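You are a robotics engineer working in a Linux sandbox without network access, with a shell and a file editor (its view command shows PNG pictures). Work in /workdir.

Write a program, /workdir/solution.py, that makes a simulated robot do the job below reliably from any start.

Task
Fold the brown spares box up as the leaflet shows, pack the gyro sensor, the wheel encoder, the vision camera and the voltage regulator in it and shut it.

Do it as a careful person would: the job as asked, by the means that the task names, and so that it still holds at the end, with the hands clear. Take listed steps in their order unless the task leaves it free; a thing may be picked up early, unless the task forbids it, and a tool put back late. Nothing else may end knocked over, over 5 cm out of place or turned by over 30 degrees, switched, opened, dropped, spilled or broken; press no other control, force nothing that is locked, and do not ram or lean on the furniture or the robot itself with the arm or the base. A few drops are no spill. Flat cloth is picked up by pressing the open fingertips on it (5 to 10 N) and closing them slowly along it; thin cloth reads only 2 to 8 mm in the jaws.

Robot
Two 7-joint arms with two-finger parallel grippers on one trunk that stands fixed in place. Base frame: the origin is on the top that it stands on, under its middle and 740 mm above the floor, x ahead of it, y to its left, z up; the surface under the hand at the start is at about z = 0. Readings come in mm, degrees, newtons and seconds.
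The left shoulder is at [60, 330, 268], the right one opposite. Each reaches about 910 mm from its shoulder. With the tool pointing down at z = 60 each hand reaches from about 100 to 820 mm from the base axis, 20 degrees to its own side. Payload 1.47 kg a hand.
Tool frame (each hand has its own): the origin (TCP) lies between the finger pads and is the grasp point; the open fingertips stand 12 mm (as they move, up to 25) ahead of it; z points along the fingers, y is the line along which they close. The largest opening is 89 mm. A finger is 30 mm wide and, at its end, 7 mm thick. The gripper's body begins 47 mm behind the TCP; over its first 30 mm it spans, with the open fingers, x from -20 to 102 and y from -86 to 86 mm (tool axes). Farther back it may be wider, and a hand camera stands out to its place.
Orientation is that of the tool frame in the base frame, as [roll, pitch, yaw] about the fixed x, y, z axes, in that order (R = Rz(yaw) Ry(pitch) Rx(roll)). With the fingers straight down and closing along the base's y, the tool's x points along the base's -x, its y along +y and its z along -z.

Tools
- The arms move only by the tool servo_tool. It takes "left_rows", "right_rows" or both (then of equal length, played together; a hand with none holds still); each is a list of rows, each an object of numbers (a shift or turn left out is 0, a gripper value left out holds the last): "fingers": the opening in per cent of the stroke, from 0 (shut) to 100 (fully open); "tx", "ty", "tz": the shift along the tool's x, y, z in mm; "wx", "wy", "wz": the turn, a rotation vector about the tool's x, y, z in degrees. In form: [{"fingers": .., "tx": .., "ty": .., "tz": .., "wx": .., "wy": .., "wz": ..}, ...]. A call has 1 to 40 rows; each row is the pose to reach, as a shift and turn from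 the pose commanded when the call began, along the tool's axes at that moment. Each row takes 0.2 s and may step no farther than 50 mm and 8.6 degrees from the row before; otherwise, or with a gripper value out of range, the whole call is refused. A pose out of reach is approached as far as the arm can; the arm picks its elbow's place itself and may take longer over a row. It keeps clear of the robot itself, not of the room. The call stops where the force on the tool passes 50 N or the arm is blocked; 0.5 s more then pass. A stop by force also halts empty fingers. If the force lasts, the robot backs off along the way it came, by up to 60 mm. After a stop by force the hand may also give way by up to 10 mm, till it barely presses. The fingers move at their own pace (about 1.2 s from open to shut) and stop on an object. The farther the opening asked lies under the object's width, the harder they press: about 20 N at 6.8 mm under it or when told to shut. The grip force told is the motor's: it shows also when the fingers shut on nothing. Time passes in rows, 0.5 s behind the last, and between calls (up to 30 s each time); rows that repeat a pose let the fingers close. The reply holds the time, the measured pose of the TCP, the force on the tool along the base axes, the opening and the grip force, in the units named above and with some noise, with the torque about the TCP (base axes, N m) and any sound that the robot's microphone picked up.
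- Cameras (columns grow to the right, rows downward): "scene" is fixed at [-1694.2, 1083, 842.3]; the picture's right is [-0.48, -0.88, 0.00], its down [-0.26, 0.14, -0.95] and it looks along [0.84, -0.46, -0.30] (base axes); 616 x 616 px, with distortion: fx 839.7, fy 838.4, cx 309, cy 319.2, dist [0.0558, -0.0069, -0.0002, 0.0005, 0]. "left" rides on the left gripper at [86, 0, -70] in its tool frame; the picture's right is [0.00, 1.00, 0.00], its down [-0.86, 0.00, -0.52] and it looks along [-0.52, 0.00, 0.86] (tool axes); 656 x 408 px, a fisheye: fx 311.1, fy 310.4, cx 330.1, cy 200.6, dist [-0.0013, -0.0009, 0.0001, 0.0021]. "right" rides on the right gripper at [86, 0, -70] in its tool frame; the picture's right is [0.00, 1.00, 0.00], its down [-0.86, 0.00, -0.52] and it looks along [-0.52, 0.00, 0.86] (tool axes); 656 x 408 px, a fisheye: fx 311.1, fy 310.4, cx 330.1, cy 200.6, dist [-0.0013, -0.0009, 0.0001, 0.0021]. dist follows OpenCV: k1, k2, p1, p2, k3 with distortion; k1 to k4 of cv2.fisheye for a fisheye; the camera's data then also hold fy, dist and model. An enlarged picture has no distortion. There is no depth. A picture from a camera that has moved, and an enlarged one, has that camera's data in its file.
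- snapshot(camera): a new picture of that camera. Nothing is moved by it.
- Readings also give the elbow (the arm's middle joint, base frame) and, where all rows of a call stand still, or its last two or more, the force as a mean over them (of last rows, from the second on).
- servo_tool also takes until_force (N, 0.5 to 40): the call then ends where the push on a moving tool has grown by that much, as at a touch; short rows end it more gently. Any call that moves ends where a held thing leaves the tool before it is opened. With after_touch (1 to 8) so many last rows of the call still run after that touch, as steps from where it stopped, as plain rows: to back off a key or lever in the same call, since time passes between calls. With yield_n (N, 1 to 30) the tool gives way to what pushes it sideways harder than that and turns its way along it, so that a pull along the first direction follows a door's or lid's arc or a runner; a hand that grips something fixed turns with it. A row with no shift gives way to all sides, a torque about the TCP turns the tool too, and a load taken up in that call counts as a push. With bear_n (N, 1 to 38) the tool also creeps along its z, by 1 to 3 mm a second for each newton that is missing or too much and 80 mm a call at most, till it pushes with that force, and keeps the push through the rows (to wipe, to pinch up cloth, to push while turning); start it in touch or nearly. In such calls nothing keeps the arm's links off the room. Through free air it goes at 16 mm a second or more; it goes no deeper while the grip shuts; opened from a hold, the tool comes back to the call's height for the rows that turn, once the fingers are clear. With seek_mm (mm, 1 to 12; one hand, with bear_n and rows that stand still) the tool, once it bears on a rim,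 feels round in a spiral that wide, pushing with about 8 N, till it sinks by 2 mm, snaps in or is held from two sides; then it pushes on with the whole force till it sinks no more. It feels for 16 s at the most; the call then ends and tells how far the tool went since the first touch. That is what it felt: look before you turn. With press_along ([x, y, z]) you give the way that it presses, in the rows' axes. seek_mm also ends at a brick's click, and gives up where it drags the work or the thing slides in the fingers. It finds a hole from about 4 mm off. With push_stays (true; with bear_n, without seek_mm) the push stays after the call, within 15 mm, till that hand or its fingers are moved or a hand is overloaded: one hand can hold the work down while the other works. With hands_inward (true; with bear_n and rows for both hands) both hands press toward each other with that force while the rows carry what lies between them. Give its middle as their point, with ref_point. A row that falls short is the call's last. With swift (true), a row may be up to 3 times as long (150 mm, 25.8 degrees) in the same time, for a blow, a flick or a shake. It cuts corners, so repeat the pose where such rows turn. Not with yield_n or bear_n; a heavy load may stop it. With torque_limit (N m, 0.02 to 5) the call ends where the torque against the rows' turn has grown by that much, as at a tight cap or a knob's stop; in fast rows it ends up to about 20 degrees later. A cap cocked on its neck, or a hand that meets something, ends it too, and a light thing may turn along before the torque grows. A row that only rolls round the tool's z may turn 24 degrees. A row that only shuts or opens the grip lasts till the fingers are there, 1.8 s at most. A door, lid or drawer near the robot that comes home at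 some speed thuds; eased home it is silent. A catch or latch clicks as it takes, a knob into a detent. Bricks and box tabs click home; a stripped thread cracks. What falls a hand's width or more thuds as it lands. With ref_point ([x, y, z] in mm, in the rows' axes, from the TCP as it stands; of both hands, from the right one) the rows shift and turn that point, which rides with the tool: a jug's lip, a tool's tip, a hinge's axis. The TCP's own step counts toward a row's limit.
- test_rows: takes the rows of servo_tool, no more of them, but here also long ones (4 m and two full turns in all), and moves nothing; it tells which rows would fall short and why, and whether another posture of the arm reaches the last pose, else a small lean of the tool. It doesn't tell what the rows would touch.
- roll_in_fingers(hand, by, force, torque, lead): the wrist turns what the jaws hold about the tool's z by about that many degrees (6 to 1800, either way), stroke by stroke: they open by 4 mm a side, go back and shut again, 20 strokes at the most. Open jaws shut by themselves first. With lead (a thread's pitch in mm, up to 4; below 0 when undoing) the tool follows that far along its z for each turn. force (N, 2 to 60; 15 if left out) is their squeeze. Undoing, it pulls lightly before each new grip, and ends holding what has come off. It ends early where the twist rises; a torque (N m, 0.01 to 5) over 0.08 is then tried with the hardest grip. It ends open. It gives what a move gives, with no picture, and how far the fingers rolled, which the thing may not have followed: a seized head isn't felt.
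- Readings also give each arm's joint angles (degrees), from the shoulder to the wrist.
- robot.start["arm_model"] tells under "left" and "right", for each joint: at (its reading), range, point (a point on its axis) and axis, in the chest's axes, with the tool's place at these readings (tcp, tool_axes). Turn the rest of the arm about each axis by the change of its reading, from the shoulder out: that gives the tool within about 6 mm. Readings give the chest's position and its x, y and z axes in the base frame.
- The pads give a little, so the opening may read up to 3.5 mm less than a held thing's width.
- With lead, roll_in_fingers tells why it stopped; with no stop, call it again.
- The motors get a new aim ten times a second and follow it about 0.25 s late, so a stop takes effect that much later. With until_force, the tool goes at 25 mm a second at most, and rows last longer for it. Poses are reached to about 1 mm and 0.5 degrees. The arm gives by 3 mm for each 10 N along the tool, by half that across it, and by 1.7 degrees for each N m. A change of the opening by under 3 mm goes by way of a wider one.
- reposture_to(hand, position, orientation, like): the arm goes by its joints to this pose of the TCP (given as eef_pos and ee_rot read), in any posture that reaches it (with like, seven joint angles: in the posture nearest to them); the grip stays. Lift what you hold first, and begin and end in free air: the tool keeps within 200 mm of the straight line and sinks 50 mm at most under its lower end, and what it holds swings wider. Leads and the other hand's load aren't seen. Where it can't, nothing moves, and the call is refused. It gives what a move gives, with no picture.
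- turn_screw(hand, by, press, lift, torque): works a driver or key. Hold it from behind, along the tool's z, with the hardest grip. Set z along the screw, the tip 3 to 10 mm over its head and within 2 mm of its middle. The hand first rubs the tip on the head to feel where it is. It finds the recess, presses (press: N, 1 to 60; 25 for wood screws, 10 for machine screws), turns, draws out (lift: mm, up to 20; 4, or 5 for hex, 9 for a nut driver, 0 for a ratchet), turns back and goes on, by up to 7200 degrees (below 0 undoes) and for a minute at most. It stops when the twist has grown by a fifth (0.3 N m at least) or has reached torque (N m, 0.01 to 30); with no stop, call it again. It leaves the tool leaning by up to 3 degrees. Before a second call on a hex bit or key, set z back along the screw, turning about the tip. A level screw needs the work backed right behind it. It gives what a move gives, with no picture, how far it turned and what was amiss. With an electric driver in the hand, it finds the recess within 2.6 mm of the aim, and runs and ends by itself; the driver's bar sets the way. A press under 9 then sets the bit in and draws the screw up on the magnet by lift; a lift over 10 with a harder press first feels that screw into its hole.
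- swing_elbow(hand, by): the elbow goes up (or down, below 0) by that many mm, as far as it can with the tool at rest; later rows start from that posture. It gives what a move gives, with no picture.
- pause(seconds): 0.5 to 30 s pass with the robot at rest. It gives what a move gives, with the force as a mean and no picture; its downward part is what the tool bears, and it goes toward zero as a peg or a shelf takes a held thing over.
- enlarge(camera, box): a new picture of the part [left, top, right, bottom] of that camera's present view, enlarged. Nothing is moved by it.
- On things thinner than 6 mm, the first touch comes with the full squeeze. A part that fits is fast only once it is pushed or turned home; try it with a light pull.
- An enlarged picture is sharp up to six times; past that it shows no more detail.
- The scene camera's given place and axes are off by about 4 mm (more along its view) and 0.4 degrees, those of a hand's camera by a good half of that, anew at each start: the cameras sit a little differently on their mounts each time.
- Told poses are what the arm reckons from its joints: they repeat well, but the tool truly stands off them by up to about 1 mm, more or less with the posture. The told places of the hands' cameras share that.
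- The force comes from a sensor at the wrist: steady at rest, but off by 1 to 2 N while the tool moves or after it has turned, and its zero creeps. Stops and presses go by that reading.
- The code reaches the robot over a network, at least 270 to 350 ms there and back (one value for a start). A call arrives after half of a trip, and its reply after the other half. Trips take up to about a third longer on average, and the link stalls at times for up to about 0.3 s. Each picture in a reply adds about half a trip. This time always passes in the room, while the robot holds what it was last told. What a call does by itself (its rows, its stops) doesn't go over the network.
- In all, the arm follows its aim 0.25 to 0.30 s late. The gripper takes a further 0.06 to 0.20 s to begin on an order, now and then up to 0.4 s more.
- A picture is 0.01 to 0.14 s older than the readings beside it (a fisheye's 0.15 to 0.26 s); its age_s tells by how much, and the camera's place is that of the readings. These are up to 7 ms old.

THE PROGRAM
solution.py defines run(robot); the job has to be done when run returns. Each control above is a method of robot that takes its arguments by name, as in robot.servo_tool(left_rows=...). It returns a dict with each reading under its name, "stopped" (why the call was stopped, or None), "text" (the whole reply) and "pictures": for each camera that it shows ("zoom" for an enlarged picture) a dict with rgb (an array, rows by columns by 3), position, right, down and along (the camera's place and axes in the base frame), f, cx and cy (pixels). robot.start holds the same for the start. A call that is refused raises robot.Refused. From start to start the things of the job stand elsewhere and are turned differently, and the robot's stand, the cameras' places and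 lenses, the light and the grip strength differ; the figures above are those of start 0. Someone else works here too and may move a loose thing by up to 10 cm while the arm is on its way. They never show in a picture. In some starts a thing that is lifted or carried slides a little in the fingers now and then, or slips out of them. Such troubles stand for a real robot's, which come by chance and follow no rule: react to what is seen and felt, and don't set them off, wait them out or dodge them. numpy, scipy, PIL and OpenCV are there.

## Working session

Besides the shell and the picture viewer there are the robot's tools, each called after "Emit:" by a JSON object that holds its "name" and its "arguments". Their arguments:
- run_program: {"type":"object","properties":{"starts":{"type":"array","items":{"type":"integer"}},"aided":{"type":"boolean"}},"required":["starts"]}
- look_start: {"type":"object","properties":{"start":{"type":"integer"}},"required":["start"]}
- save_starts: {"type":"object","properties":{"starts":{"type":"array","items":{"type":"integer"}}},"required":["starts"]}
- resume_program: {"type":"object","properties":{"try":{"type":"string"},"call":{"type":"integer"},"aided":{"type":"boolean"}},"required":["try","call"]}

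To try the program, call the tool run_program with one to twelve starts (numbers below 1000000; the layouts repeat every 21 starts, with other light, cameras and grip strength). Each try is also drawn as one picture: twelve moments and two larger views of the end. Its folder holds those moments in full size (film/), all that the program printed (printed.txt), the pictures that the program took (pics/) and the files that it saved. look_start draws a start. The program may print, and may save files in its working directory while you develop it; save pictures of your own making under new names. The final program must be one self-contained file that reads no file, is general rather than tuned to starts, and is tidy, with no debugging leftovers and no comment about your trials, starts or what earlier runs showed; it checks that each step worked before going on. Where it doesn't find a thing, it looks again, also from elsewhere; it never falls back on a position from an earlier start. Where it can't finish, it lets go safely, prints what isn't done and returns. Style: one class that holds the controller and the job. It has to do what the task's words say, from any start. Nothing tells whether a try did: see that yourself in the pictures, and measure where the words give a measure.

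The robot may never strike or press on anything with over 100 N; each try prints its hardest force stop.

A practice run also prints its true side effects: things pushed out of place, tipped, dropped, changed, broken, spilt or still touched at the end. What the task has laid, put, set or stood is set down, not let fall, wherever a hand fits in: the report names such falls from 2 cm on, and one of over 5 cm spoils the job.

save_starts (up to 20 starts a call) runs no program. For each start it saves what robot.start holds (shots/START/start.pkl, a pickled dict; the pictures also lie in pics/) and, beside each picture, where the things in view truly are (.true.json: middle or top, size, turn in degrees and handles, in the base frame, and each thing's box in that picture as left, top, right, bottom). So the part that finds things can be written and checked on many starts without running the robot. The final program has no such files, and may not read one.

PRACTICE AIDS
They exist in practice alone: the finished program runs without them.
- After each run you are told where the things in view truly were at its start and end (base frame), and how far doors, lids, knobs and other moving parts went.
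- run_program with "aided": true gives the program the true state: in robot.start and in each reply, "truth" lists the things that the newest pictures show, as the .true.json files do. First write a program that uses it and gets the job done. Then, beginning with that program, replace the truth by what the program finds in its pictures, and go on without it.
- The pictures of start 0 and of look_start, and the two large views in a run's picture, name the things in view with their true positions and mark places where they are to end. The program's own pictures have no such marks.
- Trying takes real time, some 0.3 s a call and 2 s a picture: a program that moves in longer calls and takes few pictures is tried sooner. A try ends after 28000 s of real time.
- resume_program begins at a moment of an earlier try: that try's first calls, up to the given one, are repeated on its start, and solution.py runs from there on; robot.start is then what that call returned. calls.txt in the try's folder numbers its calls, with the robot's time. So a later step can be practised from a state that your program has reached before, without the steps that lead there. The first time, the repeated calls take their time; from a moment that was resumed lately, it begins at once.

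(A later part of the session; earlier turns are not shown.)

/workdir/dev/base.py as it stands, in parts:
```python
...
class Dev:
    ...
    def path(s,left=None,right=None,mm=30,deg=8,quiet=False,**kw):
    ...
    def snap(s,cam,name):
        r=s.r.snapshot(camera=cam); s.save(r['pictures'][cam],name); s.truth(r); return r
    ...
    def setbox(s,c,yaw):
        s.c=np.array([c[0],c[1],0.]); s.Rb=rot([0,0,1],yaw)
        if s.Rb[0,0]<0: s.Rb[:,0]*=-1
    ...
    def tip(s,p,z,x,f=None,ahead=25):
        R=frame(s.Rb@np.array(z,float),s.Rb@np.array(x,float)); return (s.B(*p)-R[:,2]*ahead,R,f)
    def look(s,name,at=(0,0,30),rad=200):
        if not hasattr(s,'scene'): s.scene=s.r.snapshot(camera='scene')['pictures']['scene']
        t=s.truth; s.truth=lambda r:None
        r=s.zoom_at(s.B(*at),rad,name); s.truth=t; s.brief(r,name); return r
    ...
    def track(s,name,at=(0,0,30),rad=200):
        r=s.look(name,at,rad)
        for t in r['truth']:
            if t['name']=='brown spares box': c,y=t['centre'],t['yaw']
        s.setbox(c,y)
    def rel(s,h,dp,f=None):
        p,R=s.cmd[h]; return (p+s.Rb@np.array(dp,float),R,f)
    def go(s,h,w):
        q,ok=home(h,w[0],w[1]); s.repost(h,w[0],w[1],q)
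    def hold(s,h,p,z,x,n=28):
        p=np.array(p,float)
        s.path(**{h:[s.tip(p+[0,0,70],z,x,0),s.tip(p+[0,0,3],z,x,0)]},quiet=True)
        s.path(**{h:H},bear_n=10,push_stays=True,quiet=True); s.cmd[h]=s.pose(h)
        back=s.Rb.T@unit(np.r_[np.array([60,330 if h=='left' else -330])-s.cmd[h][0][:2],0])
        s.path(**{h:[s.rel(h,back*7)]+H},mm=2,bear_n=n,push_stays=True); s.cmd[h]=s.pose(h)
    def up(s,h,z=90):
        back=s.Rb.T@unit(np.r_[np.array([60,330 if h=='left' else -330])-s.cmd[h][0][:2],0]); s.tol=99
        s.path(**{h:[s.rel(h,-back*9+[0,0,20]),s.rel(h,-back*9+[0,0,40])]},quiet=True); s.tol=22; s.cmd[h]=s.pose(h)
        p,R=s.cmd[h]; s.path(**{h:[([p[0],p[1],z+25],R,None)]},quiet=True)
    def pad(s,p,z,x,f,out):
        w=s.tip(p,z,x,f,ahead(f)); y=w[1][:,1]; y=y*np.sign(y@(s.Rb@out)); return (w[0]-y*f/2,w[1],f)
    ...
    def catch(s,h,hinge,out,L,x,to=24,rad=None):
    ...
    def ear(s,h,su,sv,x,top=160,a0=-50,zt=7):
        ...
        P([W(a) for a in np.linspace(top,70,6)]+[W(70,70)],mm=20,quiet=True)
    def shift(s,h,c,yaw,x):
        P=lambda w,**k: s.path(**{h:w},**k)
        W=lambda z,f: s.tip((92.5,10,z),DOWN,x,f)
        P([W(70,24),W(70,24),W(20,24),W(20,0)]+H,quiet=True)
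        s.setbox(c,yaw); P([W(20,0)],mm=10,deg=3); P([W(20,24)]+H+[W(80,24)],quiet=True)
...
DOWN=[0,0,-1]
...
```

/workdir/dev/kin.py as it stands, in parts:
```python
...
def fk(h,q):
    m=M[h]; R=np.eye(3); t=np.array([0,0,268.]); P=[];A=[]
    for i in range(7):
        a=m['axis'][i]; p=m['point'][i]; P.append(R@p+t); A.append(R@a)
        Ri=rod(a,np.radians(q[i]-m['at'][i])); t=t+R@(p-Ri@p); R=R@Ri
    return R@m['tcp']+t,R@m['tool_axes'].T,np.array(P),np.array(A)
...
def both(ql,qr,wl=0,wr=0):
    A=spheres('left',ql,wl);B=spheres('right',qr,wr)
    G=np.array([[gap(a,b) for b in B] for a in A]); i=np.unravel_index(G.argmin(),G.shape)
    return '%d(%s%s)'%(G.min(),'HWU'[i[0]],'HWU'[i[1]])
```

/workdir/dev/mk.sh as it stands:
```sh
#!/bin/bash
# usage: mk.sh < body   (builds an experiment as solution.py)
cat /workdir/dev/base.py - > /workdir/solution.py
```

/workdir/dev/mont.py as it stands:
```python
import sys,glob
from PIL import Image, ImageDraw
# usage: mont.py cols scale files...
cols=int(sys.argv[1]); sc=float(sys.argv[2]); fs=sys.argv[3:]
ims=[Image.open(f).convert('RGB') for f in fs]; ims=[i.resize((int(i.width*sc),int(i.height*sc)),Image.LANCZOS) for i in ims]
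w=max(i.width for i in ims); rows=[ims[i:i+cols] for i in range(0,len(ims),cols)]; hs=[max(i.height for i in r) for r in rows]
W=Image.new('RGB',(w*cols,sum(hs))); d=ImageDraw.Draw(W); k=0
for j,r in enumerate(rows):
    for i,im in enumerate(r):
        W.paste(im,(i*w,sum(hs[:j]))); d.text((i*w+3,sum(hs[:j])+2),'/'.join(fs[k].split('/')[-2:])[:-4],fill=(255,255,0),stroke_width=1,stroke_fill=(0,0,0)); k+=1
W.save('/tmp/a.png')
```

Emit:
{"name": "run_program", "arguments": {"starts": [16], "aided": true}}

```text
start 16: the program crashed; ended at 134 s after 54 calls; force stops 0; side effects: spares box is still touched; spares box right back ear is still touched; picture: runs/024_start16/film.png
truly, at the start (base frame, mm): brown spares box middle [165.0, -144.0, 2.0], turned -167.0 degrees; gyro sensor middle [47.0, 162.0, 17.0], turned -100.0 degrees; brown spares box inside top [165.0, -146.0, 3.0], turned -167.0 degrees; wheel encoder middle [119.0, 192.0, 17.0], turned -93.0 degrees; vision camera middle [191.0, 162.0, 18.0], turned -86.0 degrees; voltage regulator middle [263.0, 198.0, 17.0], turned -79.0 degrees; leaflet middle [527.0, -124.0, 133.0], turned -82.0 degrees; brown spares box left front ear middle [253.0, -13.0, 2.0], turned to -0.0 degrees (shut 90.0, open 0.0); brown spares box left side middle [277.0, -118.0, 2.0], turned to 0.0 degrees (shut 90.0, open 0.0); brown spares box left back ear middle [301.0, -220.0, 2.0], turned to 0.0 degrees (shut 90.0, open 0.0); brown spares box front wall middle [141.0, -41.0, 2.0], turned to -0.0 degrees (shut 90.0, open 0.0); brown spares box wall top middle [135.0, -15.0, 2.0], turned to -0.0 degrees (shut 90.0, open 0.0); brown spares box inner wall middle [129.0, 11.0, 2.0], turned to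 0.0 degrees (shut 90.0, open 0.0); spares board middle [155.0, 180.0, 5.0], turned -90.0 degrees
truly, at the end (base frame, mm): brown spares box middle [288.0, -115.0, 1.0], turned 180.0 degrees; gyro sensor middle [47.0, 162.0, 17.0], turned -100.0 degrees; brown spares box inside top [288.0, -117.0, 3.0], turned 180.0 degrees; wheel encoder middle [119.0, 192.0, 17.0], turned -93.0 degrees; vision camera middle [191.0, 162.0, 18.0], turned -86.0 degrees; voltage regulator middle [263.0, 198.0, 17.0], turned -79.0 degrees; brown spares box right back ear middle [221.0, -189.0, 26.0], turned to 97.0 degrees (shut 90.0, open 0.0); brown spares box left side middle [382.0, -116.0, 25.0], turned to 84.1 degrees (shut 90.0, open 0.0); brown spares box back wall middle [287.0, -220.0, 2.0], turned to 0.2 degrees (shut 90.0, open 0.0); brown spares box left back ear middle [385.0, -220.0, 24.0], turned to -8.7 degrees (shut 90.0, open 0.0); brown spares box right side middle [195.0, -114.0, 25.0], turned to 87.0 degrees (shut 90.0, open 0.0); brown spares box lid middle [286.0, -320.0, 2.0], turned to -0.2 degrees (shut 90.0, open 0.0); brown spares box left front ear middle [387.0, -9.0, 24.0], turned to -8.7 degrees (shut 90.0, open 0.0); brown spares box front wall middle [289.0, -10.0, 2.0], turned to 0.1 degrees (shut 90.0, open 0.0); brown spares box right lid wing middle [181.0, -323.0, 2.0], turned to 0.0 degrees (shut 90.0, open 0.0); brown spares box right front ear middle [225.0, -35.0, 27.0], turned to 87.9 degrees (shut 90.0, open 0.0)
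truly, parts that move: brown spares box left front ear turns from 90 (shut) to 0 (open) degrees: -0 at the start, -23.1 to -0 on the way, -8.7 at the end; brown spares box left side turns from 90 (shut) to 0 (open) degrees: 0 at the start, 0 to 144.6 on the way, 84.1 at the end; brown spares box left back ear turns from 90 (shut) to 0 (open) degrees: 0 at the start, -23.1 to 0.1 on the way, -8.7 at the end; brown spares box front wall turns from 90 (shut) to 0 (open) degrees: -0 at the start, -0 to 0.1 on the way, 0.1 at the end; brown spares box wall top turns from 90 (shut) to 0 (open) degrees: -0 at the start, -0 to -0 on the way, -0 at the end; brown spares box inner wall turns from 90 (shut) to 0 (open) degrees: 0 at the start, 0 to 0 on the way, -0 at the end; brown spares box left lid wing turns from 90 (shut) to 0 (open) degrees: 0 at the start, 0 to 0 on the way, 0 at the end; brown spares box lid turns from 90 (shut) to 0 (open) degrees: 0 at the start, -0.2 to 0 on the way, -0.2 at the end
.7  5.   7.3] 22.2 [10.5  2.7  0.6]
 31 r tip [93.8 18.5 40.7] F [ 4.1 -0.4  0.8] w 15.3 q 24,-8,14,155,11,46,-73
 45 r tip [54.3 19.  25.2] F [ 4.7  4.5 10.5] w 16.8 q 27,-12,16,162,15,43,-72
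  T top box [165.0, -144.0, 1.0] y-167.0 t0 LS=145 LBE=-23 LFE=-23
  T a box [165.0, -144.0, 2.0] y-167.0 t0 LS=84 LBE=-9 LFE=-9
 64 r tip [93.2  9.5 19.8] F [-0.8  0.2 -0.2] w 2.8 q 16,4,15,147,-2,28,-54
  T b box [287.0, -115.0, 2.0] y180.0 t0 LS=84 LBE=-9 LFE=-9
 73 r tip [50.  14.2  1.7] F [ 1.7 -0.3 29. ] w 0.0 q 17,6,15,147,7,34,-63
  catch edge 0.5 z -0.1 [-15.8  -4.6  16.2] 18.4 [-12.6  -0.2   0.2]
 88 l tip [-93.    6.   39.9] F [-4.4  0.8  1.4] w 14.8 q 62,14,15,130,-31,36,13
 102 l tip [-51.4   5.9  25.5] F [-4.9 -4.9 11.4] w 16.0 q 59,18,14,128,-34,34,10
  T top box [288.0, -115.0, 1.0] y180.0 t0 RS=147 LS=84 LBE=-9 RBE=-28 RFE=-28 LFE=-9
  T c box [288.0, -115.0, 1.0] y180.0 t0 LS=84 RS=85 LBE=-9 RBE=-11 LFE=-9 RFE=-11
 118 l tip [-52.4 -43.3   8.7] F [ 0.3 -0.   0. ] w 21.6 q 57,14,9,136,-7,29,-17
  T ear box [288.0, -115.0, 1.0] y180.0 t0 RFE=160 LS=84 RS=81 LBE=-9 LFE=-9 RBE=-11
  T d box [288.0, -115.0, 1.0] y180.0 t0 LS=84 RFE=88 LBE=-9 LFE=-9 RS=79 RBE=-11
FAIL t=133.7  ['left hand out of reach, approached as far as the arm can: row 11 (row 11: the arm would meet the other arm; short by 10.0 mm and 0.0 degrees)']
 134 l tip [-36.2  89.6   8.7] F [ 0.8  0.5 -0.1] w 22.0 q 115,49,-52,102,46,53,-48
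 134 r tip [49.4 14.1  1.7] F [ 2.3  0.4 28.3] w 0.0 q 17,6,15,147,7,34,-63
Traceback (most recent call last):
  File "solution.py", line 221, in run
    d.ear('left',-1,1,xl); d.track('e')
    ~~~~~^^^^^^^^^^^^^^^^
  File "solution.py", line 176, in ear
    P([W(a) for a in np.linspace(a0,top,14)]+H,mm=14)
    ~^^^^^^^^^^^^^^^^^^^^^^^^^^^^^^^^^^^^^^^^^^^^^^^^
  File "solution.py", line 173, in <lambda>
    P=lambda w,**k: s.path(**{h:w},**k)
                    ~~~~~~^^^^^^^^^^^^^
  File "solution.py", line 58, in path
    if not s.last['stopped'] or 'limit' in s.last['stopped']: s.show('FAIL'); s.hand('left'); s.hand('right'); raise Exception('%s off by %.1f'%(h,e))
                                                                                                               ^^^^^^^^^^^^^^^^^^^^^^^^^^^^^^^^^^^^^^^
Exception: left off by 44.5
```

```bash
cd /workdir
cat > dev/fitc.py <<'EOF'
import sys,json,glob; sys.path.insert(0,'/workdir/dev')
from kin import *
np.set_printoptions(precision=2,suppress=True,linewidth=200)
D=[json.loads(l) for f in glob.glob('/workdir/runs/*/comp.jsonl') for l in open(f)]
A=[];b=[];S=[]
for h,q,dp,dr,F,T in D:
    if np.linalg.norm(F)<3 or np.linalg.norm(dp)>25: continue
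    t,R,P,Ax=fk(h,np.array(q)); J=np.vstack([np.cross(Ax,t-P).T/1000,Ax.T]); tau=J.T@np.r_[F,T]
    W=np.diag([1000]*3+[250]*3); A.append(W@J*tau); b.append(np.r_[dp,np.array(dr)*250]); S.append((h[0],np.array(F)))
from scipy.optimize import nnls
c,_=nnls(np.vstack(A),np.concatenate(b)); print('K',1/(c+1e-9),len(A))
for a,y,s in list(zip(A,b,S))[:14]: print(*s,y,a@c)
EOF
python3 dev/fitc.py; cd dev; python3 -c "
from kin import *
print(both(np.array([115,49,-52,102,46,53,-48.]),np.array([17,6,15,147,7,34,-63.]),22,0))"; sed -n 44,56p ../runs/024_start16/calls.txt | tr '\n' ';'
```

```text
K [1.00e+09 5.96e+02 3.74e+02 6.67e+02 1.41e+02 3.07e+02 4.25e+01] 12
r [13.5 -2.   7.3] [ 9.68  4.06  6.12  2.69 -7.86 -1.32] [10.02  4.35  5.97  4.   -6.39 -1.4 ]
r [10.8 -0.3  0.6] [ 6.73  3.07  2.7   2.54 -5.21 -0.45] [ 6.23  2.76  3.7   2.58 -4.18 -0.42]
r [3.9 1.3 0.8] [ 3.71  2.23  1.47  2.05 -3.11 -1.32] [ 2.88  1.49  1.57  1.25 -2.06  0.03]
r [ 5.5 -3.1 10.4] [ 5.17  2.8   4.85  0.16 -2.65 -1.31] [ 4.78  2.13  2.8   1.78 -3.32  0.14]
r [ 5.9 -2.9 10.1] [ 4.67  2.4   4.85 -0.37 -2.32 -1.31] [ 4.9   2.21  2.85  1.84 -3.39  0.04]
r [ 5.6 -3.3 10.5] [ 4.27  2.1   4.55 -0.37 -2.32 -1.31] [ 4.75  2.07  2.77  1.74 -3.29  0.14]
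l [-15.8   4.6  16.2] [-10.72  -1.9    6.22   0.04   5.65  -3.93] [-10.62  -4.71   3.85  -2.64   2.03  -3.22]
l [-12.6   0.2   0.2] [-9.09 -0.6  -0.9   0.45  2.59 -2.62] [-9.35 -0.62 -1.43  0.35  2.63 -2.45]
l [-4.4 -0.8  1.4] [-2.89 -0.9   0.67 -0.43  0.87 -2.18] [-3.27 -1.72  0.66 -0.99  0.78 -1.14]
l [-5.3  4.9 12.1] [-2.58 -1.1   6.05 -0.44  0.44 -1.31] [-1.72 -2.81  3.79 -1.91 -0.34 -1.  ]
l [-4.8  4.6 11.8] [-1.58 -1.1   5.25 -0.44  0.44 -0.44] [-1.45 -2.77  3.79 -1.95 -0.38 -0.76]
l [-4.9  4.9 11.4] [-1.18 -0.8   4.85 -0.44  0.44 -0.44] [-1.49 -2.46  3.47 -1.71 -0.35 -0.79]
-1(WW)
44 106.8 s servo_tool;45 107.2 s enlarge;46 110.1 s servo_tool;47 113.6 s servo_tool;48 118.1 s servo_tool;49 118.5 s enlarge;50 121.8 s servo_tool;51 122.2 s enlarge;52 125.5 s servo_tool;53 129.1 s servo_tool;54 133.7 s servo_tool;
```

```bash
cd /workdir
python3 - <<'EOF'
s=open('dev/base.py').read()
s=s.replace("    def shift(s,h,c,yaw,x):\n","""    def pinch(s,h,p,z,x):
        P=lambda w,**k: s.path(**{h:w},**k)
        W=lambda zz,f: s.tip((p[0],p[1],zz),z,x,f)
        P([W(70,36),W(70,36),W(70,36),W(20,36),W(20,0)]+H,quiet=True)
    def unpinch(s,h):
        s.path(**{h:[s.rel(h,[0,0,0],30)]+H+[s.rel(h,[0,0,60],30)]},quiet=True)
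    def shift(s,h,c,yaw,x):
""")
open('dev/base.py','w').write(s)
EOF
dev/mk.sh <<'EOF'
def run(robot):
    d=Dev(robot); d.setbox([288,-115],180); xl=[0,1,0]; xr=[0,-1,0]
    d.up('right'); d.pinch('right',(92,-20),DOWN,xr)
    d.ear('left',-1,1,xl,a0=-35)
    d.unpinch('right'); d.track('e')
    d.hold('left',(-60,-10,3),[0.2,0,-1],xl)
    d.ear('right',1,1,xr,a0=-35); d.track('f')
    d.ear('right',1,-1,xr,a0=-35); d.track('g')
EOF
```

```text
(no output)
```

Emit:
{"name": "resume_program", "arguments": {"try": "024_start16", "call": 51, "aided": true}}

```text
start 16: the program ran to its end; ended at 186 s after 26 calls; force stops 0; side effects: spares box is still touched; picture: runs/025_start16/film.png
truly, at the start (base frame, mm): brown spares box middle [165.0, -144.0, 2.0], turned -167.0 degrees; gyro sensor middle [47.0, 162.0, 17.0], turned -100.0 degrees; brown spares box inside top [165.0, -146.0, 3.0], turned -167.0 degrees; wheel encoder middle [119.0, 192.0, 17.0], turned -93.0 degrees; vision camera middle [191.0, 162.0, 18.0], turned -86.0 degrees; voltage regulator middle [263.0, 198.0, 17.0], turned -79.0 degrees; leaflet middle [527.0, -124.0, 133.0], turned -82.0 degrees; brown spares box left front ear middle [253.0, -13.0, 2.0], turned to -0.0 degrees (shut 90.0, open 0.0); brown spares box left side middle [277.0, -118.0, 2.0], turned to 0.0 degrees (shut 90.0, open 0.0); brown spares box left back ear middle [301.0, -220.0, 2.0], turned to 0.0 degrees (shut 90.0, open 0.0); brown spares box front wall middle [141.0, -41.0, 2.0], turned to -0.0 degrees (shut 90.0, open 0.0); brown spares box wall top middle [135.0, -15.0, 2.0], turned to -0.0 degrees (shut 90.0, open 0.0); brown spares box inner wall middle [129.0, 11.0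, 2.0], turned to 0.0 degrees (shut 90.0, open 0.0); spares board middle [155.0, 180.0, 5.0], turned -90.0 degrees
truly, at the end (base frame, mm): brown spares box middle [289.0, -117.0, 2.0], turned -180.0 degrees; gyro sensor middle [47.0, 162.0, 17.0], turned -100.0 degrees; brown spares box inside top [289.0, -119.0, 3.0], turned -180.0 degrees; wheel encoder middle [119.0, 192.0, 17.0], turned -93.0 degrees; vision camera middle [191.0, 162.0, 18.0], turned -86.0 degrees; voltage regulator middle [263.0, 198.0, 17.0], turned -79.0 degrees; brown spares box right side middle [193.0, -118.0, 25.0], turned to 79.0 degrees (shut 90.0, open 0.0); brown spares box right front ear middle [221.0, -38.0, 30.0], turned to 87.7 degrees (shut 90.0, open 0.0); brown spares box left front ear middle [356.0, -38.0, 30.0], turned to 89.0 degrees (shut 90.0, open 0.0); brown spares box right back ear middle [219.0, -196.0, 30.0], turned to 90.1 degrees (shut 90.0, open 0.0); brown spares box front wall middle [289.0, -12.0, 2.0], turned to 0.0 degrees (shut 90.0, open 0.0); brown spares box wall top middle [288.0, 15.0, 2.0], turned to -0.0 degrees (shut 90.0, open 0.0); brown spares box inner wall middle [288.0, 41.0, 2.0], turned to -0.0 degrees (shut 90.0, open 0.0); brown spares box back wall middle [289.0, -223.0, 2.0], turned to 0.1 degrees (shut 90.0, open 0.0); brown spares box left side middle [385.0, -117.0, 25.0], turned to 78.4 degrees (shut 90.0, open 0.0); brown spares box left back ear middle [360.0, -196.0, 30.0], turned to 87.6 degrees (shut 90.0, open 0.0)
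truly, parts that move: brown spares box left front ear turns from 90 (shut) to 0 (open) degrees: -0 at the start, -23.1 to 161.9 on the way, 89 at the end; brown spares box left side turns from 90 (shut) to 0 (open) degrees: 0 at the start, 0 to 144.6 on the way, 78.4 at the end; brown spares box left back ear turns from 90 (shut) to 0 (open) degrees: 0 at the start, -23.1 to 159.3 on the way, 87.6 at the end; brown spares box front wall turns from 90 (shut) to 0 (open) degrees: -0 at the start, -0 to 0.1 on the way, 0 at the end; brown spares box wall top turns from 90 (shut) to 0 (open) degrees: -0 at the start, -0 to -0 on the way, -0 at the end; brown spares box inner wall turns from 90 (shut) to 0 (open) degrees: 0 at the start, 0 to 0 on the way, -0 at the end; brown spares box left lid wing turns from 90 (shut) to 0 (open) degrees: 0 at the start, 0 to 0 on the way, 0 at the end; brown spares box lid turns from 90 (shut) to 0 (open) degrees: 0 at the start, -0.1 to 0 on the way, -0.1 at the end
 142 l tip [-54.3  48.7   7.7] F [ 0.4 -0.1  0.6] w 21.6 q 122,45,-57,113,48,50,-51
  T ear box [288.0, -116.0, 2.0] y-180.0 t0 LS=90 RBE=160 RS=80 LFE=-9 RFE=88 LBE=-9
  T e box [288.0, -117.0, 2.0] y-180.0 t0 RBE=90 LS=84 LFE=-9 RS=79 LBE=-9
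 156 l tip [-58.9  -9.9   2.2] F [-2.2  0.4 29.2] w 0.0 q 136,39,-61,130,44,34,-45
 166 r tip [54.1 48.9  7.8] F [-0.8 -0.   0. ] w 22.0 q 15,-1,14,157,2,25,-62
  T ear box [289.0, -117.0, 2.0] y-180.0 t0 LBE=159 RS=79 LS=80 RFE=88 RBE=90 LFE=-9
  T f box [289.0, -117.0, 2.0] y-180.0 t0 RS=79 RFE=88 LBE=88 RBE=90 LS=78
 181 r tip [ 53.  -43.    7.2] F [-0.6  0.2  0. ] w 22.4 q 20,7,21,146,-4,27,-45
  T ear box [289.0, -117.0, 2.0] y-180.0 t0 LFE=162 RS=79 LS=80 RFE=88 RBE=90 LBE=88
  T g box [289.0, -117.0, 2.0] y-180.0 t0 RS=79 RFE=88 LFE=89 RBE=90 LS=78 LBE=88
```

```bash
cd /workdir; tail -1 runs/025_start16/calls.txt
dev/mk.sh <<'EOF'
def run(robot):
    d=s=Dev(robot); d.setbox([289,-117],180); x=[1,0,0]; h='left'
    d.path(right=[d.tip((90,40,150),DOWN,[0,-1,0],0)],quiet=True)
    d.up('left'); d.path(left=[d.tip((-30,-200,200),DOWN,[0,1,0],0)],quiet=True)
    d.go('left',d.tip((0,-200,150),DOWN,x))
    d.path(right=[d.tip((45,60,120),DOWN,[-1,0,0],0)],quiet=True)
    d.hold('right',(45,55,3),[-0.1,-.15,-1],[-1,0,0]); d.track('a')
    hinge=np.array([0,-81.5,0]); out=np.array([0,-1.,0]); up=np.array([0,0,1.])
    P=lambda w,**k: s.path(**{h:w},**k)
    zt=lambda t: -out*np.sin(np.radians(t))-up*np.cos(np.radians(t))
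    W=lambda r,z,t,f=30: s.pad(hinge+out*r+up*z,zt(t),x,f,out)
    L=99.2; look=lambda n: d.look(n,(0,-90,35),130)
    d.catch(h,hinge,out,L,x); look('s1')
    P([W(L+5,36,15),W(L+5,2,15),W(L+5,2,15)],mm=8,quiet=True); look('s2')
    ws=[W(L-3,2,15),W(L-8,2,15),W(L-8,2,15)]
    def A(a):
        t=np.radians(a); r=max(76,L-8-a*.3); return W(r*np.cos(t),r*np.sin(t),15)
    P(ws+[A(a) for a in range(6,49,6)],mm=8); look('s3')
    P([A(a) for a in range(54,103,6)],mm=8); look('s4'); d.snap('left','l4')
EOF
sed -i 's/r=s.r.snapshot(camera=cam); s.save(r\[.pictures.\]\[cam\],name); s.truth(r); return r/r=s.r.snapshot(camera=cam); s.save(r["pictures"][cam],name); s.brief(r,name); return r/' dev/base.py solution.py
```

```text
77 185.7 s enlarge
```

Emit:
{"name": "resume_program", "arguments": {"try": "025_start16", "call": 77, "aided": true}}

```text
start 16: the program ran to its end; ended at 229 s after 22 calls; force stops 0; side effects: spares box is still touched; picture: runs/026_start16/film.png
truly, at the start (base frame, mm): brown spares box middle [165.0, -144.0, 2.0], turned -167.0 degrees; gyro sensor middle [47.0, 162.0, 17.0], turned -100.0 degrees; brown spares box inside top [165.0, -146.0, 3.0], turned -167.0 degrees; wheel encoder middle [119.0, 192.0, 17.0], turned -93.0 degrees; vision camera middle [191.0, 162.0, 18.0], turned -86.0 degrees; voltage regulator middle [263.0, 198.0, 17.0], turned -79.0 degrees; leaflet middle [527.0, -124.0, 133.0], turned -82.0 degrees; brown spares box left front ear middle [253.0, -13.0, 2.0], turned to -0.0 degrees (shut 90.0, open 0.0); brown spares box left side middle [277.0, -118.0, 2.0], turned to 0.0 degrees (shut 90.0, open 0.0); brown spares box left back ear middle [301.0, -220.0, 2.0], turned to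 0.0 degrees (shut 90.0, open 0.0); brown spares box front wall middle [141.0, -41.0, 2.0], turned to -0.0 degrees (shut 90.0, open 0.0); brown spares box wall top middle [135.0, -15.0, 2.0], turned to -0.0 degrees (shut 90.0, open 0.0); brown spares box inner wall middle [129.0, 11.0, 2.0], turned to 0.0 degrees (shut 90.0, open 0.0); spares board middle [155.0, 180.0, 5.0], turned -90.0 degrees
truly, at the end (base frame, mm): brown spares box middle [289.0, -119.0, 2.0], turned -178.0 degrees; gyro sensor middle [47.0, 162.0, 17.0], turned -100.0 degrees; brown spares box inside top [289.0, -121.0, 3.0], turned -178.0 degrees; wheel encoder middle [119.0, 192.0, 17.0], turned -93.0 degrees; vision camera middle [191.0, 162.0, 18.0], turned -86.0 degrees; voltage regulator middle [263.0, 198.0, 17.0], turned -79.0 degrees; brown spares box left back ear middle [362.0, -201.0, 29.0], turned to 78.4 degrees (shut 90.0, open 0.0); brown spares box back wall middle [292.0, -225.0, 2.0], turned to 0.1 degrees (shut 90.0, open 0.0); brown spares box left side middle [385.0, -116.0, 25.0], turned to 79.5 degrees (shut 90.0, open 0.0); brown spares box left front ear middle [353.0, -38.0, 30.0], turned to 88.9 degrees (shut 90.0, open 0.0); brown spares box right front ear middle [219.0, -42.0, 30.0], turned to 87.7 degrees (shut 90.0, open 0.0); brown spares box front wall middle [285.0, -14.0, 2.0], turned to 0.4 degrees (shut 90.0, open 0.0); brown spares box right back ear middle [222.0, -200.0, 30.0], turned to 90.1 degrees (shut 90.0, open 0.0); brown spares box wall top middle [285.0, 13.0, 3.0], turned to 14.4 degrees (shut 90.0, open 0.0); brown spares box inner wall middle [284.0, 38.0, 9.0], turned to -0.5 degrees (shut 90.0, open 0.0); brown spares box right side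 middle [193.0, -123.0, 25.0], turned to 79.0 degrees (shut 90.0, open 0.0)
truly, parts that move: brown spares box left front ear turns from 90 (shut) to 0 (open) degrees: -0 at the start, -8.7 to 161.9 on the way, 88.9 at the end; brown spares box left side turns from 90 (shut) to 0 (open) degrees: 0 at the start, 0 to 89.8 on the way, 79.5 at the end; brown spares box left back ear turns from 90 (shut) to 0 (open) degrees: 0 at the start, -8.7 to 159.3 on the way, 78.4 at the end; brown spares box front wall turns from 90 (shut) to 0 (open) degrees: -0 at the start, -0 to 11.6 on the way, 0.4 at the end; brown spares box wall top turns from 90 (shut) to 0 (open) degrees: -0 at the start, -0.1 to 14.4 on the way, 14.4 at the end; brown spares box inner wall turns from 90 (shut) to 0 (open) degrees: 0 at the start, -0.5 to 11.6 on the way, -0.5 at the end; brown spares box right front ear turns from 90 (shut) to 0 (open) degrees: 87.9 at the start, 87.7 to 87.9 on the way, 87.7 at the end; brown spares box back wall turns from 90 (shut) to 0 (open) degrees: 0.2 at the start, 0 to 0.2 on the way, 0.1 at the end
path t=205.4  ['right hand out of reach, approached as far as the arm can: row 1 (row 1: joint 7 at its end (1 is at the shoulder); short by 1.0 mm and 0.0 degrees)']
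 205 r tip [45.9 54.5  2.9] F [-2.2  2.8 14.1] w 0.0 q 38,-1,-12,158,22,25,-174
  T a box [289.0, -116.0, 2.0] y-180.0 t0 LBE=78 LS=80 RBE=90 LFE=89 RS=79
  catch edge -1.4 z -0.3 [ -2.8 -17.8  24.1] 38.3 [-2.2 -7.7  1.3]
  T s1 box [289.0, -120.0, 2.0] y-179.0 t0 LBE=78 IW=12 WT=13 FW=12 LS=80 LFE=89 RFE=88 RBE=90 RS=79
  T s2 box [289.0, -119.0, 2.0] y-179.0 t0 LBE=78 LS=80 RBE=90 LFE=89 RFE=88 RS=79
 224 l tip [  -0.5 -119.4   61.1] F [-0.3  0.2  0. ] w 30.0 q 53,-4,0,153,24,21,31
  T s3 box [289.0, -120.0, 2.0] y-178.0 t0 LBE=78 LS=80 WT=14 LFE=89 RFE=88 RBE=90 RS=79
 227 l tip [ -0.5 -51.3  78. ] F [-0.1  0.4  0.1] w 30.0 q 54,1,4,142,18,24,41
  T s4 box [289.0, -119.0, 2.0] y-178.0 t0 LBE=78 LS=80 LFE=89 RFE=88 RBE=90 WT=14 RS=79
  T l4 box [289.0, -119.0, 2.0] y-178.0 t0 LBE=78 LS=80 LFE=89 RFE=88 RBE=90 WT=14 RS=79
```

```bash
cd /workdir; python3 dev/mont.py 3 0.7 runs/026_start16/a.png runs/026_start16/s1.png runs/026_start16/s2.png; sed -n 78,100p runs/026_start16/calls.txt | tr '\n' ';'
```

```text
78 188.1 s servo_tool;79 189.4 s servo_tool;80 190.9 s servo_tool;81 193.5 s servo_tool;82 197.3 s reposture_to;83 200.7 s servo_tool;84 202.7 s servo_tool;85 204.3 s servo_tool;86 205.4 s servo_tool;87 205.8 s snapshot;88 206.4 s enlarge;89 208.4 s servo_tool;90 212.1 s servo_tool;91 214.2 s servo_tool;92 214.6 s enlarge;93 218.2 s servo_tool;94 218.6 s enlarge;95 223.6 s servo_tool;96 224.0 s enlarge;97 227.4 s servo_tool;98 227.8 s enlarge;99 228.6 s snapshot;
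```

View /tmp/a.png

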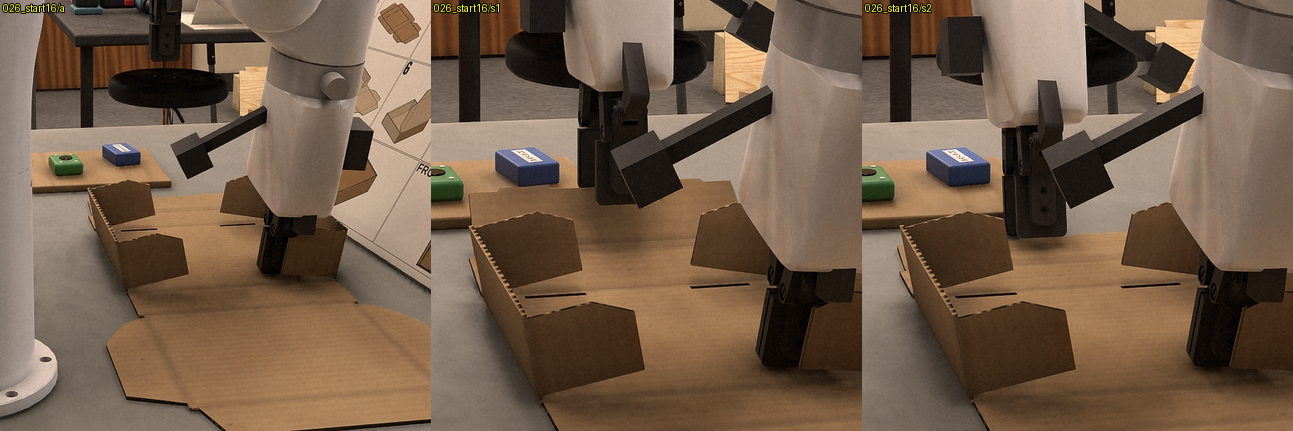

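```bash
cd /workdir
dev/mk.sh <<'EOF'
def run(robot):
    d=s=Dev(robot); d.setbox([289,-117],180); x=[1,0,0]; h='left'
    d.path(right=[d.tip((15,50,120),DOWN,x,0)],quiet=True)
    d.hold('right',(15,50,3),[-0.1,-.1,-1],x); d.track('a')
    hinge=np.array([0,-81.5,0]); out=np.array([0,-1.,0]); up=np.array([0,0,1.])
    P=lambda w,**k: s.path(**{h:w},**k)
    zt=lambda t: -out*np.sin(np.radians(t))-up*np.cos(np.radians(t))
    W=lambda r,z,t,f=30: s.pad(hinge+out*r+up*z,zt(t),x,f,out)
    L=99.2; look=lambda n: (d.look(n,(0,-90,35),130),d.snap('left','l'+n))
    d.catch(h,hinge,out,L,x,to=48,rad=58); look('s1')
    P([W(L+7,44,20),W(L+7,2,20),W(L+7,2,20)],mm=8,quiet=True); look('s2')
    ws=[W(L-3,2,20),W(L-9,2,20),W(L-9,2,20)]
    def A(a):
        t=np.radians(a); r=max(72,L-9-a*.6); return W(r*np.cos(t),r*np.sin(t),20)
    P(ws+[A(a) for a in range(6,37,6)],mm=8); look('s3')
    P([A(a) for a in range(42,103,6)],mm=8); look('s4')
EOF
```

```text
(no output)
```

Emit:
{"name": "resume_program", "arguments": {"try": "026_start16", "call": 82, "aided": true}}

```text
start 16: the program ran to its end; ended at 234 s after 20 calls; force stops 0; side effects: spares box is still touched; spares box inner is still touched; picture: runs/027_start16/film.png
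truly, at the start (base frame, mm): brown spares box middle [165.0, -144.0, 2.0], turned -167.0 degrees; gyro sensor middle [47.0, 162.0, 17.0], turned -100.0 degrees; brown spares box inside top [165.0, -146.0, 3.0], turned -167.0 degrees; wheel encoder middle [119.0, 192.0, 17.0], turned -93.0 degrees; vision camera middle [191.0, 162.0, 18.0], turned -86.0 degrees; voltage regulator middle [263.0, 198.0, 17.0], turned -79.0 degrees; leaflet middle [527.0, -124.0, 133.0], turned -82.0 degrees; brown spares box left front ear middle [253.0, -13.0, 2.0], turned to -0.0 degrees (shut 90.0, open 0.0); brown spares box left side middle [277.0, -118.0, 2.0], turned to 0.0 degrees (shut 90.0, open 0.0); brown spares box left back ear middle [301.0, -220.0, 2.0], turned to 0.0 degrees (shut 90.0, open 0.0); brown spares box front wall middle [141.0, -41.0, 2.0], turned to -0.0 degrees (shut 90.0, open 0.0); brown spares box wall top middle [135.0, -15.0, 2.0], turned to -0.0 degrees (shut 90.0, open 0.0); brown spares box inner wall middle [129.0, 11.0, 2.0], turned to 0.0 degrees (shut 90.0, open 0.0); spares board middle [155.0, 180.0, 5.0], turned -90.0 degrees
truly, at the end (base frame, mm): brown spares box middle [289.0, -118.0, 1.0], turned -179.0 degrees; gyro sensor middle [47.0, 162.0, 17.0], turned -100.0 degrees; brown spares box inside top [289.0, -120.0, 3.0], turned -179.0 degrees; wheel encoder middle [119.0, 192.0, 17.0], turned -93.0 degrees; vision camera middle [191.0, 162.0, 18.0], turned -86.0 degrees; voltage regulator middle [263.0, 198.0, 17.0], turned -79.0 degrees; brown spares box inner wall middle [287.0, -48.0, 70.0], turned to 18.1 degrees (shut 90.0, open 0.0); brown spares box wall top middle [287.0, -30.0, 51.0], turned to 36.5 degrees (shut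 90.0, open 0.0); brown spares box left back ear middle [360.0, -196.0, 30.0], turned to 87.5 degrees (shut 90.0, open 0.0); brown spares box back wall middle [290.0, -223.0, 2.0], turned to 0.3 degrees (shut 90.0, open 0.0); brown spares box front wall middle [287.0, -33.0, 25.0], turned to 80.5 degrees (shut 90.0, open 0.0); brown spares box right back ear middle [220.0, -197.0, 30.0], turned to 90.1 degrees (shut 90.0, open 0.0); brown spares box left side middle [385.0, -117.0, 25.0], turned to 78.4 degrees (shut 90.0, open 0.0); brown spares box left front ear middle [355.0, -38.0, 30.0], turned to 88.9 degrees (shut 90.0, open 0.0); brown spares box right front ear middle [220.0, -40.0, 30.0], turned to 87.7 degrees (shut 90.0, open 0.0); brown spares box right side middle [193.0, -120.0, 25.0], turned to 79.0 degrees (shut 90.0, open 0.0)
truly, parts that move: brown spares box left front ear turns from 90 (shut) to 0 (open) degrees: -0 at the start, -0 to 89 on the way, 88.9 at the end; brown spares box left side turns from 90 (shut) to 0 (open) degrees: 0 at the start, 0 to 78.4 on the way, 78.4 at the end; brown spares box left back ear turns from 90 (shut) to 0 (open) degrees: 0 at the start, 0 to 87.6 on the way, 87.5 at the end; brown spares box front wall turns from 90 (shut) to 0 (open) degrees: -0 at the start, -0.1 to 80.5 on the way, 80.5 at the end; brown spares box wall top turns from 90 (shut) to 0 (open) degrees: -0 at the start, -0 to 38.3 on the way, 36.5 at the end; brown spares box inner wall turns from 90 (shut) to 0 (open) degrees: 0 at the start, 0 to 22.1 on the way, 18.1 at the end; brown spares box right side turns from 90 (shut) to 0 (open) degrees: 79 at the start, 79 to 79 on the way, 79 at the end; brown spares box right front ear turns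 from 90 (shut) to 0 (open) degrees: 87.7 at the start, 87.7 to 87.7 on the way, 87.7 at the end
 207 r tip [14.4 50.   2.5] F [-1.8  1.1 30.6] w 0.0 q 7,-6,25,163,24,24,9
  T a box [289.0, -117.0, 1.0] y-180.0 t0 LBE=88 RBE=90 LS=78 RS=79 LFE=89 RFE=88
  catch edge -0.8 z -0.0 [ -2.6 -17.6  23.4] 43.1 [-1.6 -7.6  5.1]
  T s1 box [289.0, -118.0, 1.0] y-179.0 t0 IW=22 LBE=88 WT=38 RBE=90 LFE=89 LS=78 RFE=88 RS=79
  T ls1 box [289.0, -118.0, 1.0] y-179.0 t0 IW=22 LBE=88 WT=38 RBE=90 LFE=89 LS=78 RFE=88 RS=79
  T s2 box [289.0, -118.0, 1.0] y-179.0 t0 IW=6 WT=12 LBE=88 RBE=90 LS=78 RS=79 LFE=89 RFE=88
  T ls2 box [289.0, -118.0, 1.0] y-179.0 t0 IW=6 WT=12 LBE=88 RBE=90 LS=78 RS=79 LFE=89 RFE=88
 227 l tip [  -0.1 -128.    46.7] F [ 0.1 -2.8  0.2] w 30.4 q 58,-3,-4,155,43,16,12
  T s3 box [289.0, -118.0, 1.0] y-179.0 t0 IW=18 WT=35 LBE=88 FW=14 RBE=90 LS=78 LFE=89 RFE=88 RS=79
  T ls3 box [289.0, -118.0, 1.0] y-179.0 t0 IW=18 WT=35 LBE=88 FW=14 RBE=90 LS=78 LFE=89 RFE=88 RS=79
 232 l tip [  0.6 -52.   77.9] F [ 0.3 -1.4  4. ] w 30.0 q 58,0,0,145,31,19,30
  T s4 box [289.0, -118.0, 1.0] y-179.0 t0 IW=18 WT=37 LBE=88 FW=80 RBE=90 LS=78 LFE=89 RFE=88 RS=79
  T ls4 box [289.0, -118.0, 1.0] y-179.0 t0 IW=18 WT=37 LBE=88 FW=80 RBE=90 LS=78 LFE=89 RFE=88 RS=79
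```

```bash
cd /workdir; python3 dev/mont.py 3 0.65 runs/027_start16/ls3.png runs/027_start16/ls4.png runs/027_start16/s4.png; tail -1 runs/027_start16/calls.txt
```

```text
102 233.3 s snapshot
```

View /tmp/a.png

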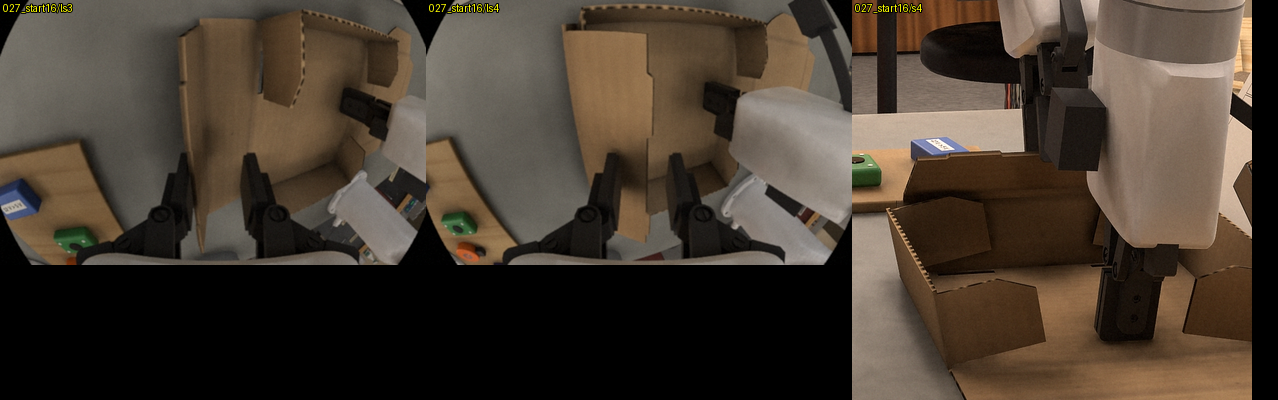

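```bash
cd /workdir
dev/mk.sh <<'EOF'
def run(robot):
    d=s=Dev(robot); d.setbox([289,-118],-179); x=[1,0,0]; h='left'
    hinge=np.array([0,-81.5,0]); out=np.array([0,-1.,0]); up=np.array([0,0,1.])
    P=lambda w,**k: s.path(**{h:w},**k)
    zt=lambda t: -out*np.sin(np.radians(t))-up*np.cos(np.radians(t))
    W=lambda r,z,t,f=30: s.pad(hinge+out*r+up*z,zt(t),x,f,out)
    I=lambda r,z,t,f: s.pad(hinge+out*r+up*z,zt(t),x,f,-out)
    look=lambda n: d.snap('left',n)
    P([W(30,75,20,50),W(70,70,15,50),W(75,110,10,50),I(90,110,10,50),I(90,64,10,50)],mm=15,quiet=True); look('a')
    P([I(r,z,10,50) for r,z in((58,64),(43,69),(19,75),(-9,74),(-30,62))],mm=8); look('b')
    P([I(-38,47,10,50)],mm=4); look('c')
    P([I(-37,40,10,44),I(-36,35,10,38),I(-33,29,10,34.5)],mm=4); look('d')
    P([I(-29,23,8,30.5),I(-25.5,20,6,27),I(-22,17.5,4,23.5)],mm=6); look('e')
    P([I(-18,15.5,2,19),I(-14,14.5,0,15),I(-8.5,14,0,10),I(-4,14,0,0)]+H,mm=6); look('f')
    P([I(-18,14,0,30)]*4+[I(-18,75,0,30)]); look('g'); d.look('z',(0,-70,35),130)
EOF
```

```text
(no output)
```

Emit:
{"name": "resume_program", "arguments": {"try": "027_start16", "call": 102, "aided": true}}

```text
start 16: the program ran to its end; ended at 267 s after 17 calls; force stops 0; side effects: spares box is still touched; spares box inner is still touched; picture: runs/028_start16/film.png
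truly, at the start (base frame, mm): brown spares box middle [165.0, -144.0, 2.0], turned -167.0 degrees; gyro sensor middle [47.0, 162.0, 17.0], turned -100.0 degrees; brown spares box inside top [165.0, -146.0, 3.0], turned -167.0 degrees; wheel encoder middle [119.0, 192.0, 17.0], turned -93.0 degrees; vision camera middle [191.0, 162.0, 18.0], turned -86.0 degrees; voltage regulator middle [263.0, 198.0, 17.0], turned -79.0 degrees; leaflet middle [527.0, -124.0, 133.0], turned -82.0 degrees; brown spares box left front ear middle [253.0, -13.0, 2.0], turned to -0.0 degrees (shut 90.0, open 0.0); brown spares box left side middle [277.0, -118.0, 2.0], turned to 0.0 degrees (shut 90.0, open 0.0); brown spares box left back ear middle [301.0, -220.0, 2.0], turned to 0.0 degrees (shut 90.0, open 0.0); brown spares box front wall middle [141.0, -41.0, 2.0], turned to -0.0 degrees (shut 90.0, open 0.0); brown spares box wall top middle [135.0, -15.0, 2.0], turned to -0.0 degrees (shut 90.0, open 0.0); brown spares box inner wall middle [129.0, 11.0, 2.0], turned to 0.0 degrees (shut 90.0, open 0.0); spares board middle [155.0, 180.0, 5.0], turned -90.0 degrees
truly, at the end (base frame, mm): brown spares box middle [289.0, -118.0, 1.0], turned -179.0 degrees; gyro sensor middle [47.0, 162.0, 17.0], turned -100.0 degrees; brown spares box inside top [289.0, -120.0, 3.0], turned -179.0 degrees; wheel encoder middle [119.0, 192.0, 17.0], turned -93.0 degrees; vision camera middle [191.0, 162.0, 18.0], turned -86.0 degrees; voltage regulator middle [263.0, 198.0, 17.0], turned -79.0 degrees; brown spares box inner wall middle [288.0, -52.0, 67.0], turned to 11.3 degrees (shut 90.0, open 0.0); brown spares box wall top middle [287.0, -31.0, 51.0], turned to 50.7 degrees (shut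 90.0, open 0.0); brown spares box left back ear middle [357.0, -196.0, 27.0], turned to 87.5 degrees (shut 90.0, open 0.0); brown spares box back wall middle [290.0, -223.0, 2.0], turned to 0.3 degrees (shut 90.0, open 0.0); brown spares box front wall middle [287.0, -33.0, 25.0], turned to 80.7 degrees (shut 90.0, open 0.0); brown spares box right back ear middle [223.0, -197.0, 27.0], turned to 90.1 degrees (shut 90.0, open 0.0); brown spares box left side middle [382.0, -117.0, 25.0], turned to 84.7 degrees (shut 90.0, open 0.0); brown spares box left front ear middle [352.0, -38.0, 28.0], turned to 89.0 degrees (shut 90.0, open 0.0); brown spares box right front ear middle [223.0, -40.0, 27.0], turned to 88.3 degrees (shut 90.0, open 0.0); brown spares box right side middle [195.0, -120.0, 25.0], turned to 85.2 degrees (shut 90.0, open 0.0)
truly, parts that move: brown spares box left front ear turns from 90 (shut) to 0 (open) degrees: -0 at the start, -0 to 110.2 on the way, 89 at the end; brown spares box left side turns from 90 (shut) to 0 (open) degrees: 0 at the start, 0 to 84.7 on the way, 84.7 at the end; brown spares box left back ear turns from 90 (shut) to 0 (open) degrees: 0 at the start, 0 to 87.6 on the way, 87.5 at the end; brown spares box front wall turns from 90 (shut) to 0 (open) degrees: -0 at the start, -0.1 to 92.9 on the way, 80.7 at the end; brown spares box wall top turns from 90 (shut) to 0 (open) degrees: -0 at the start, -0 to 66.3 on the way, 50.7 at the end; brown spares box inner wall turns from 90 (shut) to 0 (open) degrees: 0 at the start, 0 to 22 on the way, 11.3 at the end; brown spares box right front ear turns from 90 (shut) to 0 (open) degrees: 87.7 at the start, 87.7 to 110.3 on the way, 88.3 at the end; brown spares box back wall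 turns from 90 (shut) to 0 (open) degrees: 0 at the start, 0 to 0.3 on the way, 0.3 at the end
  T a box [289.0, -118.0, 1.0] y-179.0 t0 LBE=88 IW=9 RBE=90 WT=18 LS=78 FW=42 RS=79 LFE=89 RFE=88
 243 l tip [ -0.7 -75.6  56.5] F [ 0.1 -1.   4. ] w 51.2 q 56,3,1,143,12,25,47
  T b box [289.0, -118.0, 1.0] y-179.0 t0 IW=17 WT=36 FW=93 LBE=88 LFE=104 RFE=105 RBE=90 LS=78 RS=79
 247 l tip [  0.1 -65.3  44.2] F [-0.5  1.3  7.1] w 53.2 q 56,6,1,142,13,22,47
  T c box [289.0, -118.0, 1.0] y-179.0 t0 WT=46 IW=21 FW=93 LBE=88 LFE=105 RFE=105 RBE=90 LS=79 RS=79
 250 l tip [  0.9 -66.5  28.6] F [ 1.  -6.5 10.4] w 41.2 q 56,9,1,142,13,20,46
  T d box [289.0, -118.0, 1.0] y-179.0 t0 WT=44 IW=13 FW=93 LBE=88 LFE=110 RFE=110 RBE=90 LS=81 RS=81
 253 l tip [  0.9 -71.5  21.9] F [-1.  -5.5 14.1] w 34.4 q 59,11,-1,138,4,27,54
  T e box [289.0, -118.0, 1.0] y-179.0 t0 WT=58 FW=91 IW=20 LBE=88 LFE=107 RFE=106 RBE=90 LS=81 RS=81
 261 l tip [  1.2 -73.2  20.1] F [ 0.1  0.7 12.1] w 34.0 q 60,12,-2,135,1,31,58
  T f box [289.0, -118.0, 1.0] y-179.0 t0 WT=66 FW=90 IW=18 LBE=88 LFE=108 RFE=108 RBE=90 LS=84 RS=84
 265 l tip [  0.2 -80.   73.2] F [-0.1 -0.8  0.9] w 30.4 q 60,4,-2,134,0,40,59
  T g box [289.0, -118.0, 1.0] y-179.0 t0 IW=10 WT=46 LBE=88 FW=81 RBE=90 LS=85 LFE=89 RFE=88 RS=85
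  T z box [289.0, -118.0, 1.0] y-179.0 t0 IW=11 WT=51 LBE=88 FW=81 RBE=90 LS=85 LFE=89 RFE=88 RS=85
```

```bash
cd /workdir; python3 dev/mont.py 3 0.65 runs/028_start16/{a,b,c,d,f,g}.png
```

```text
(no output)
```

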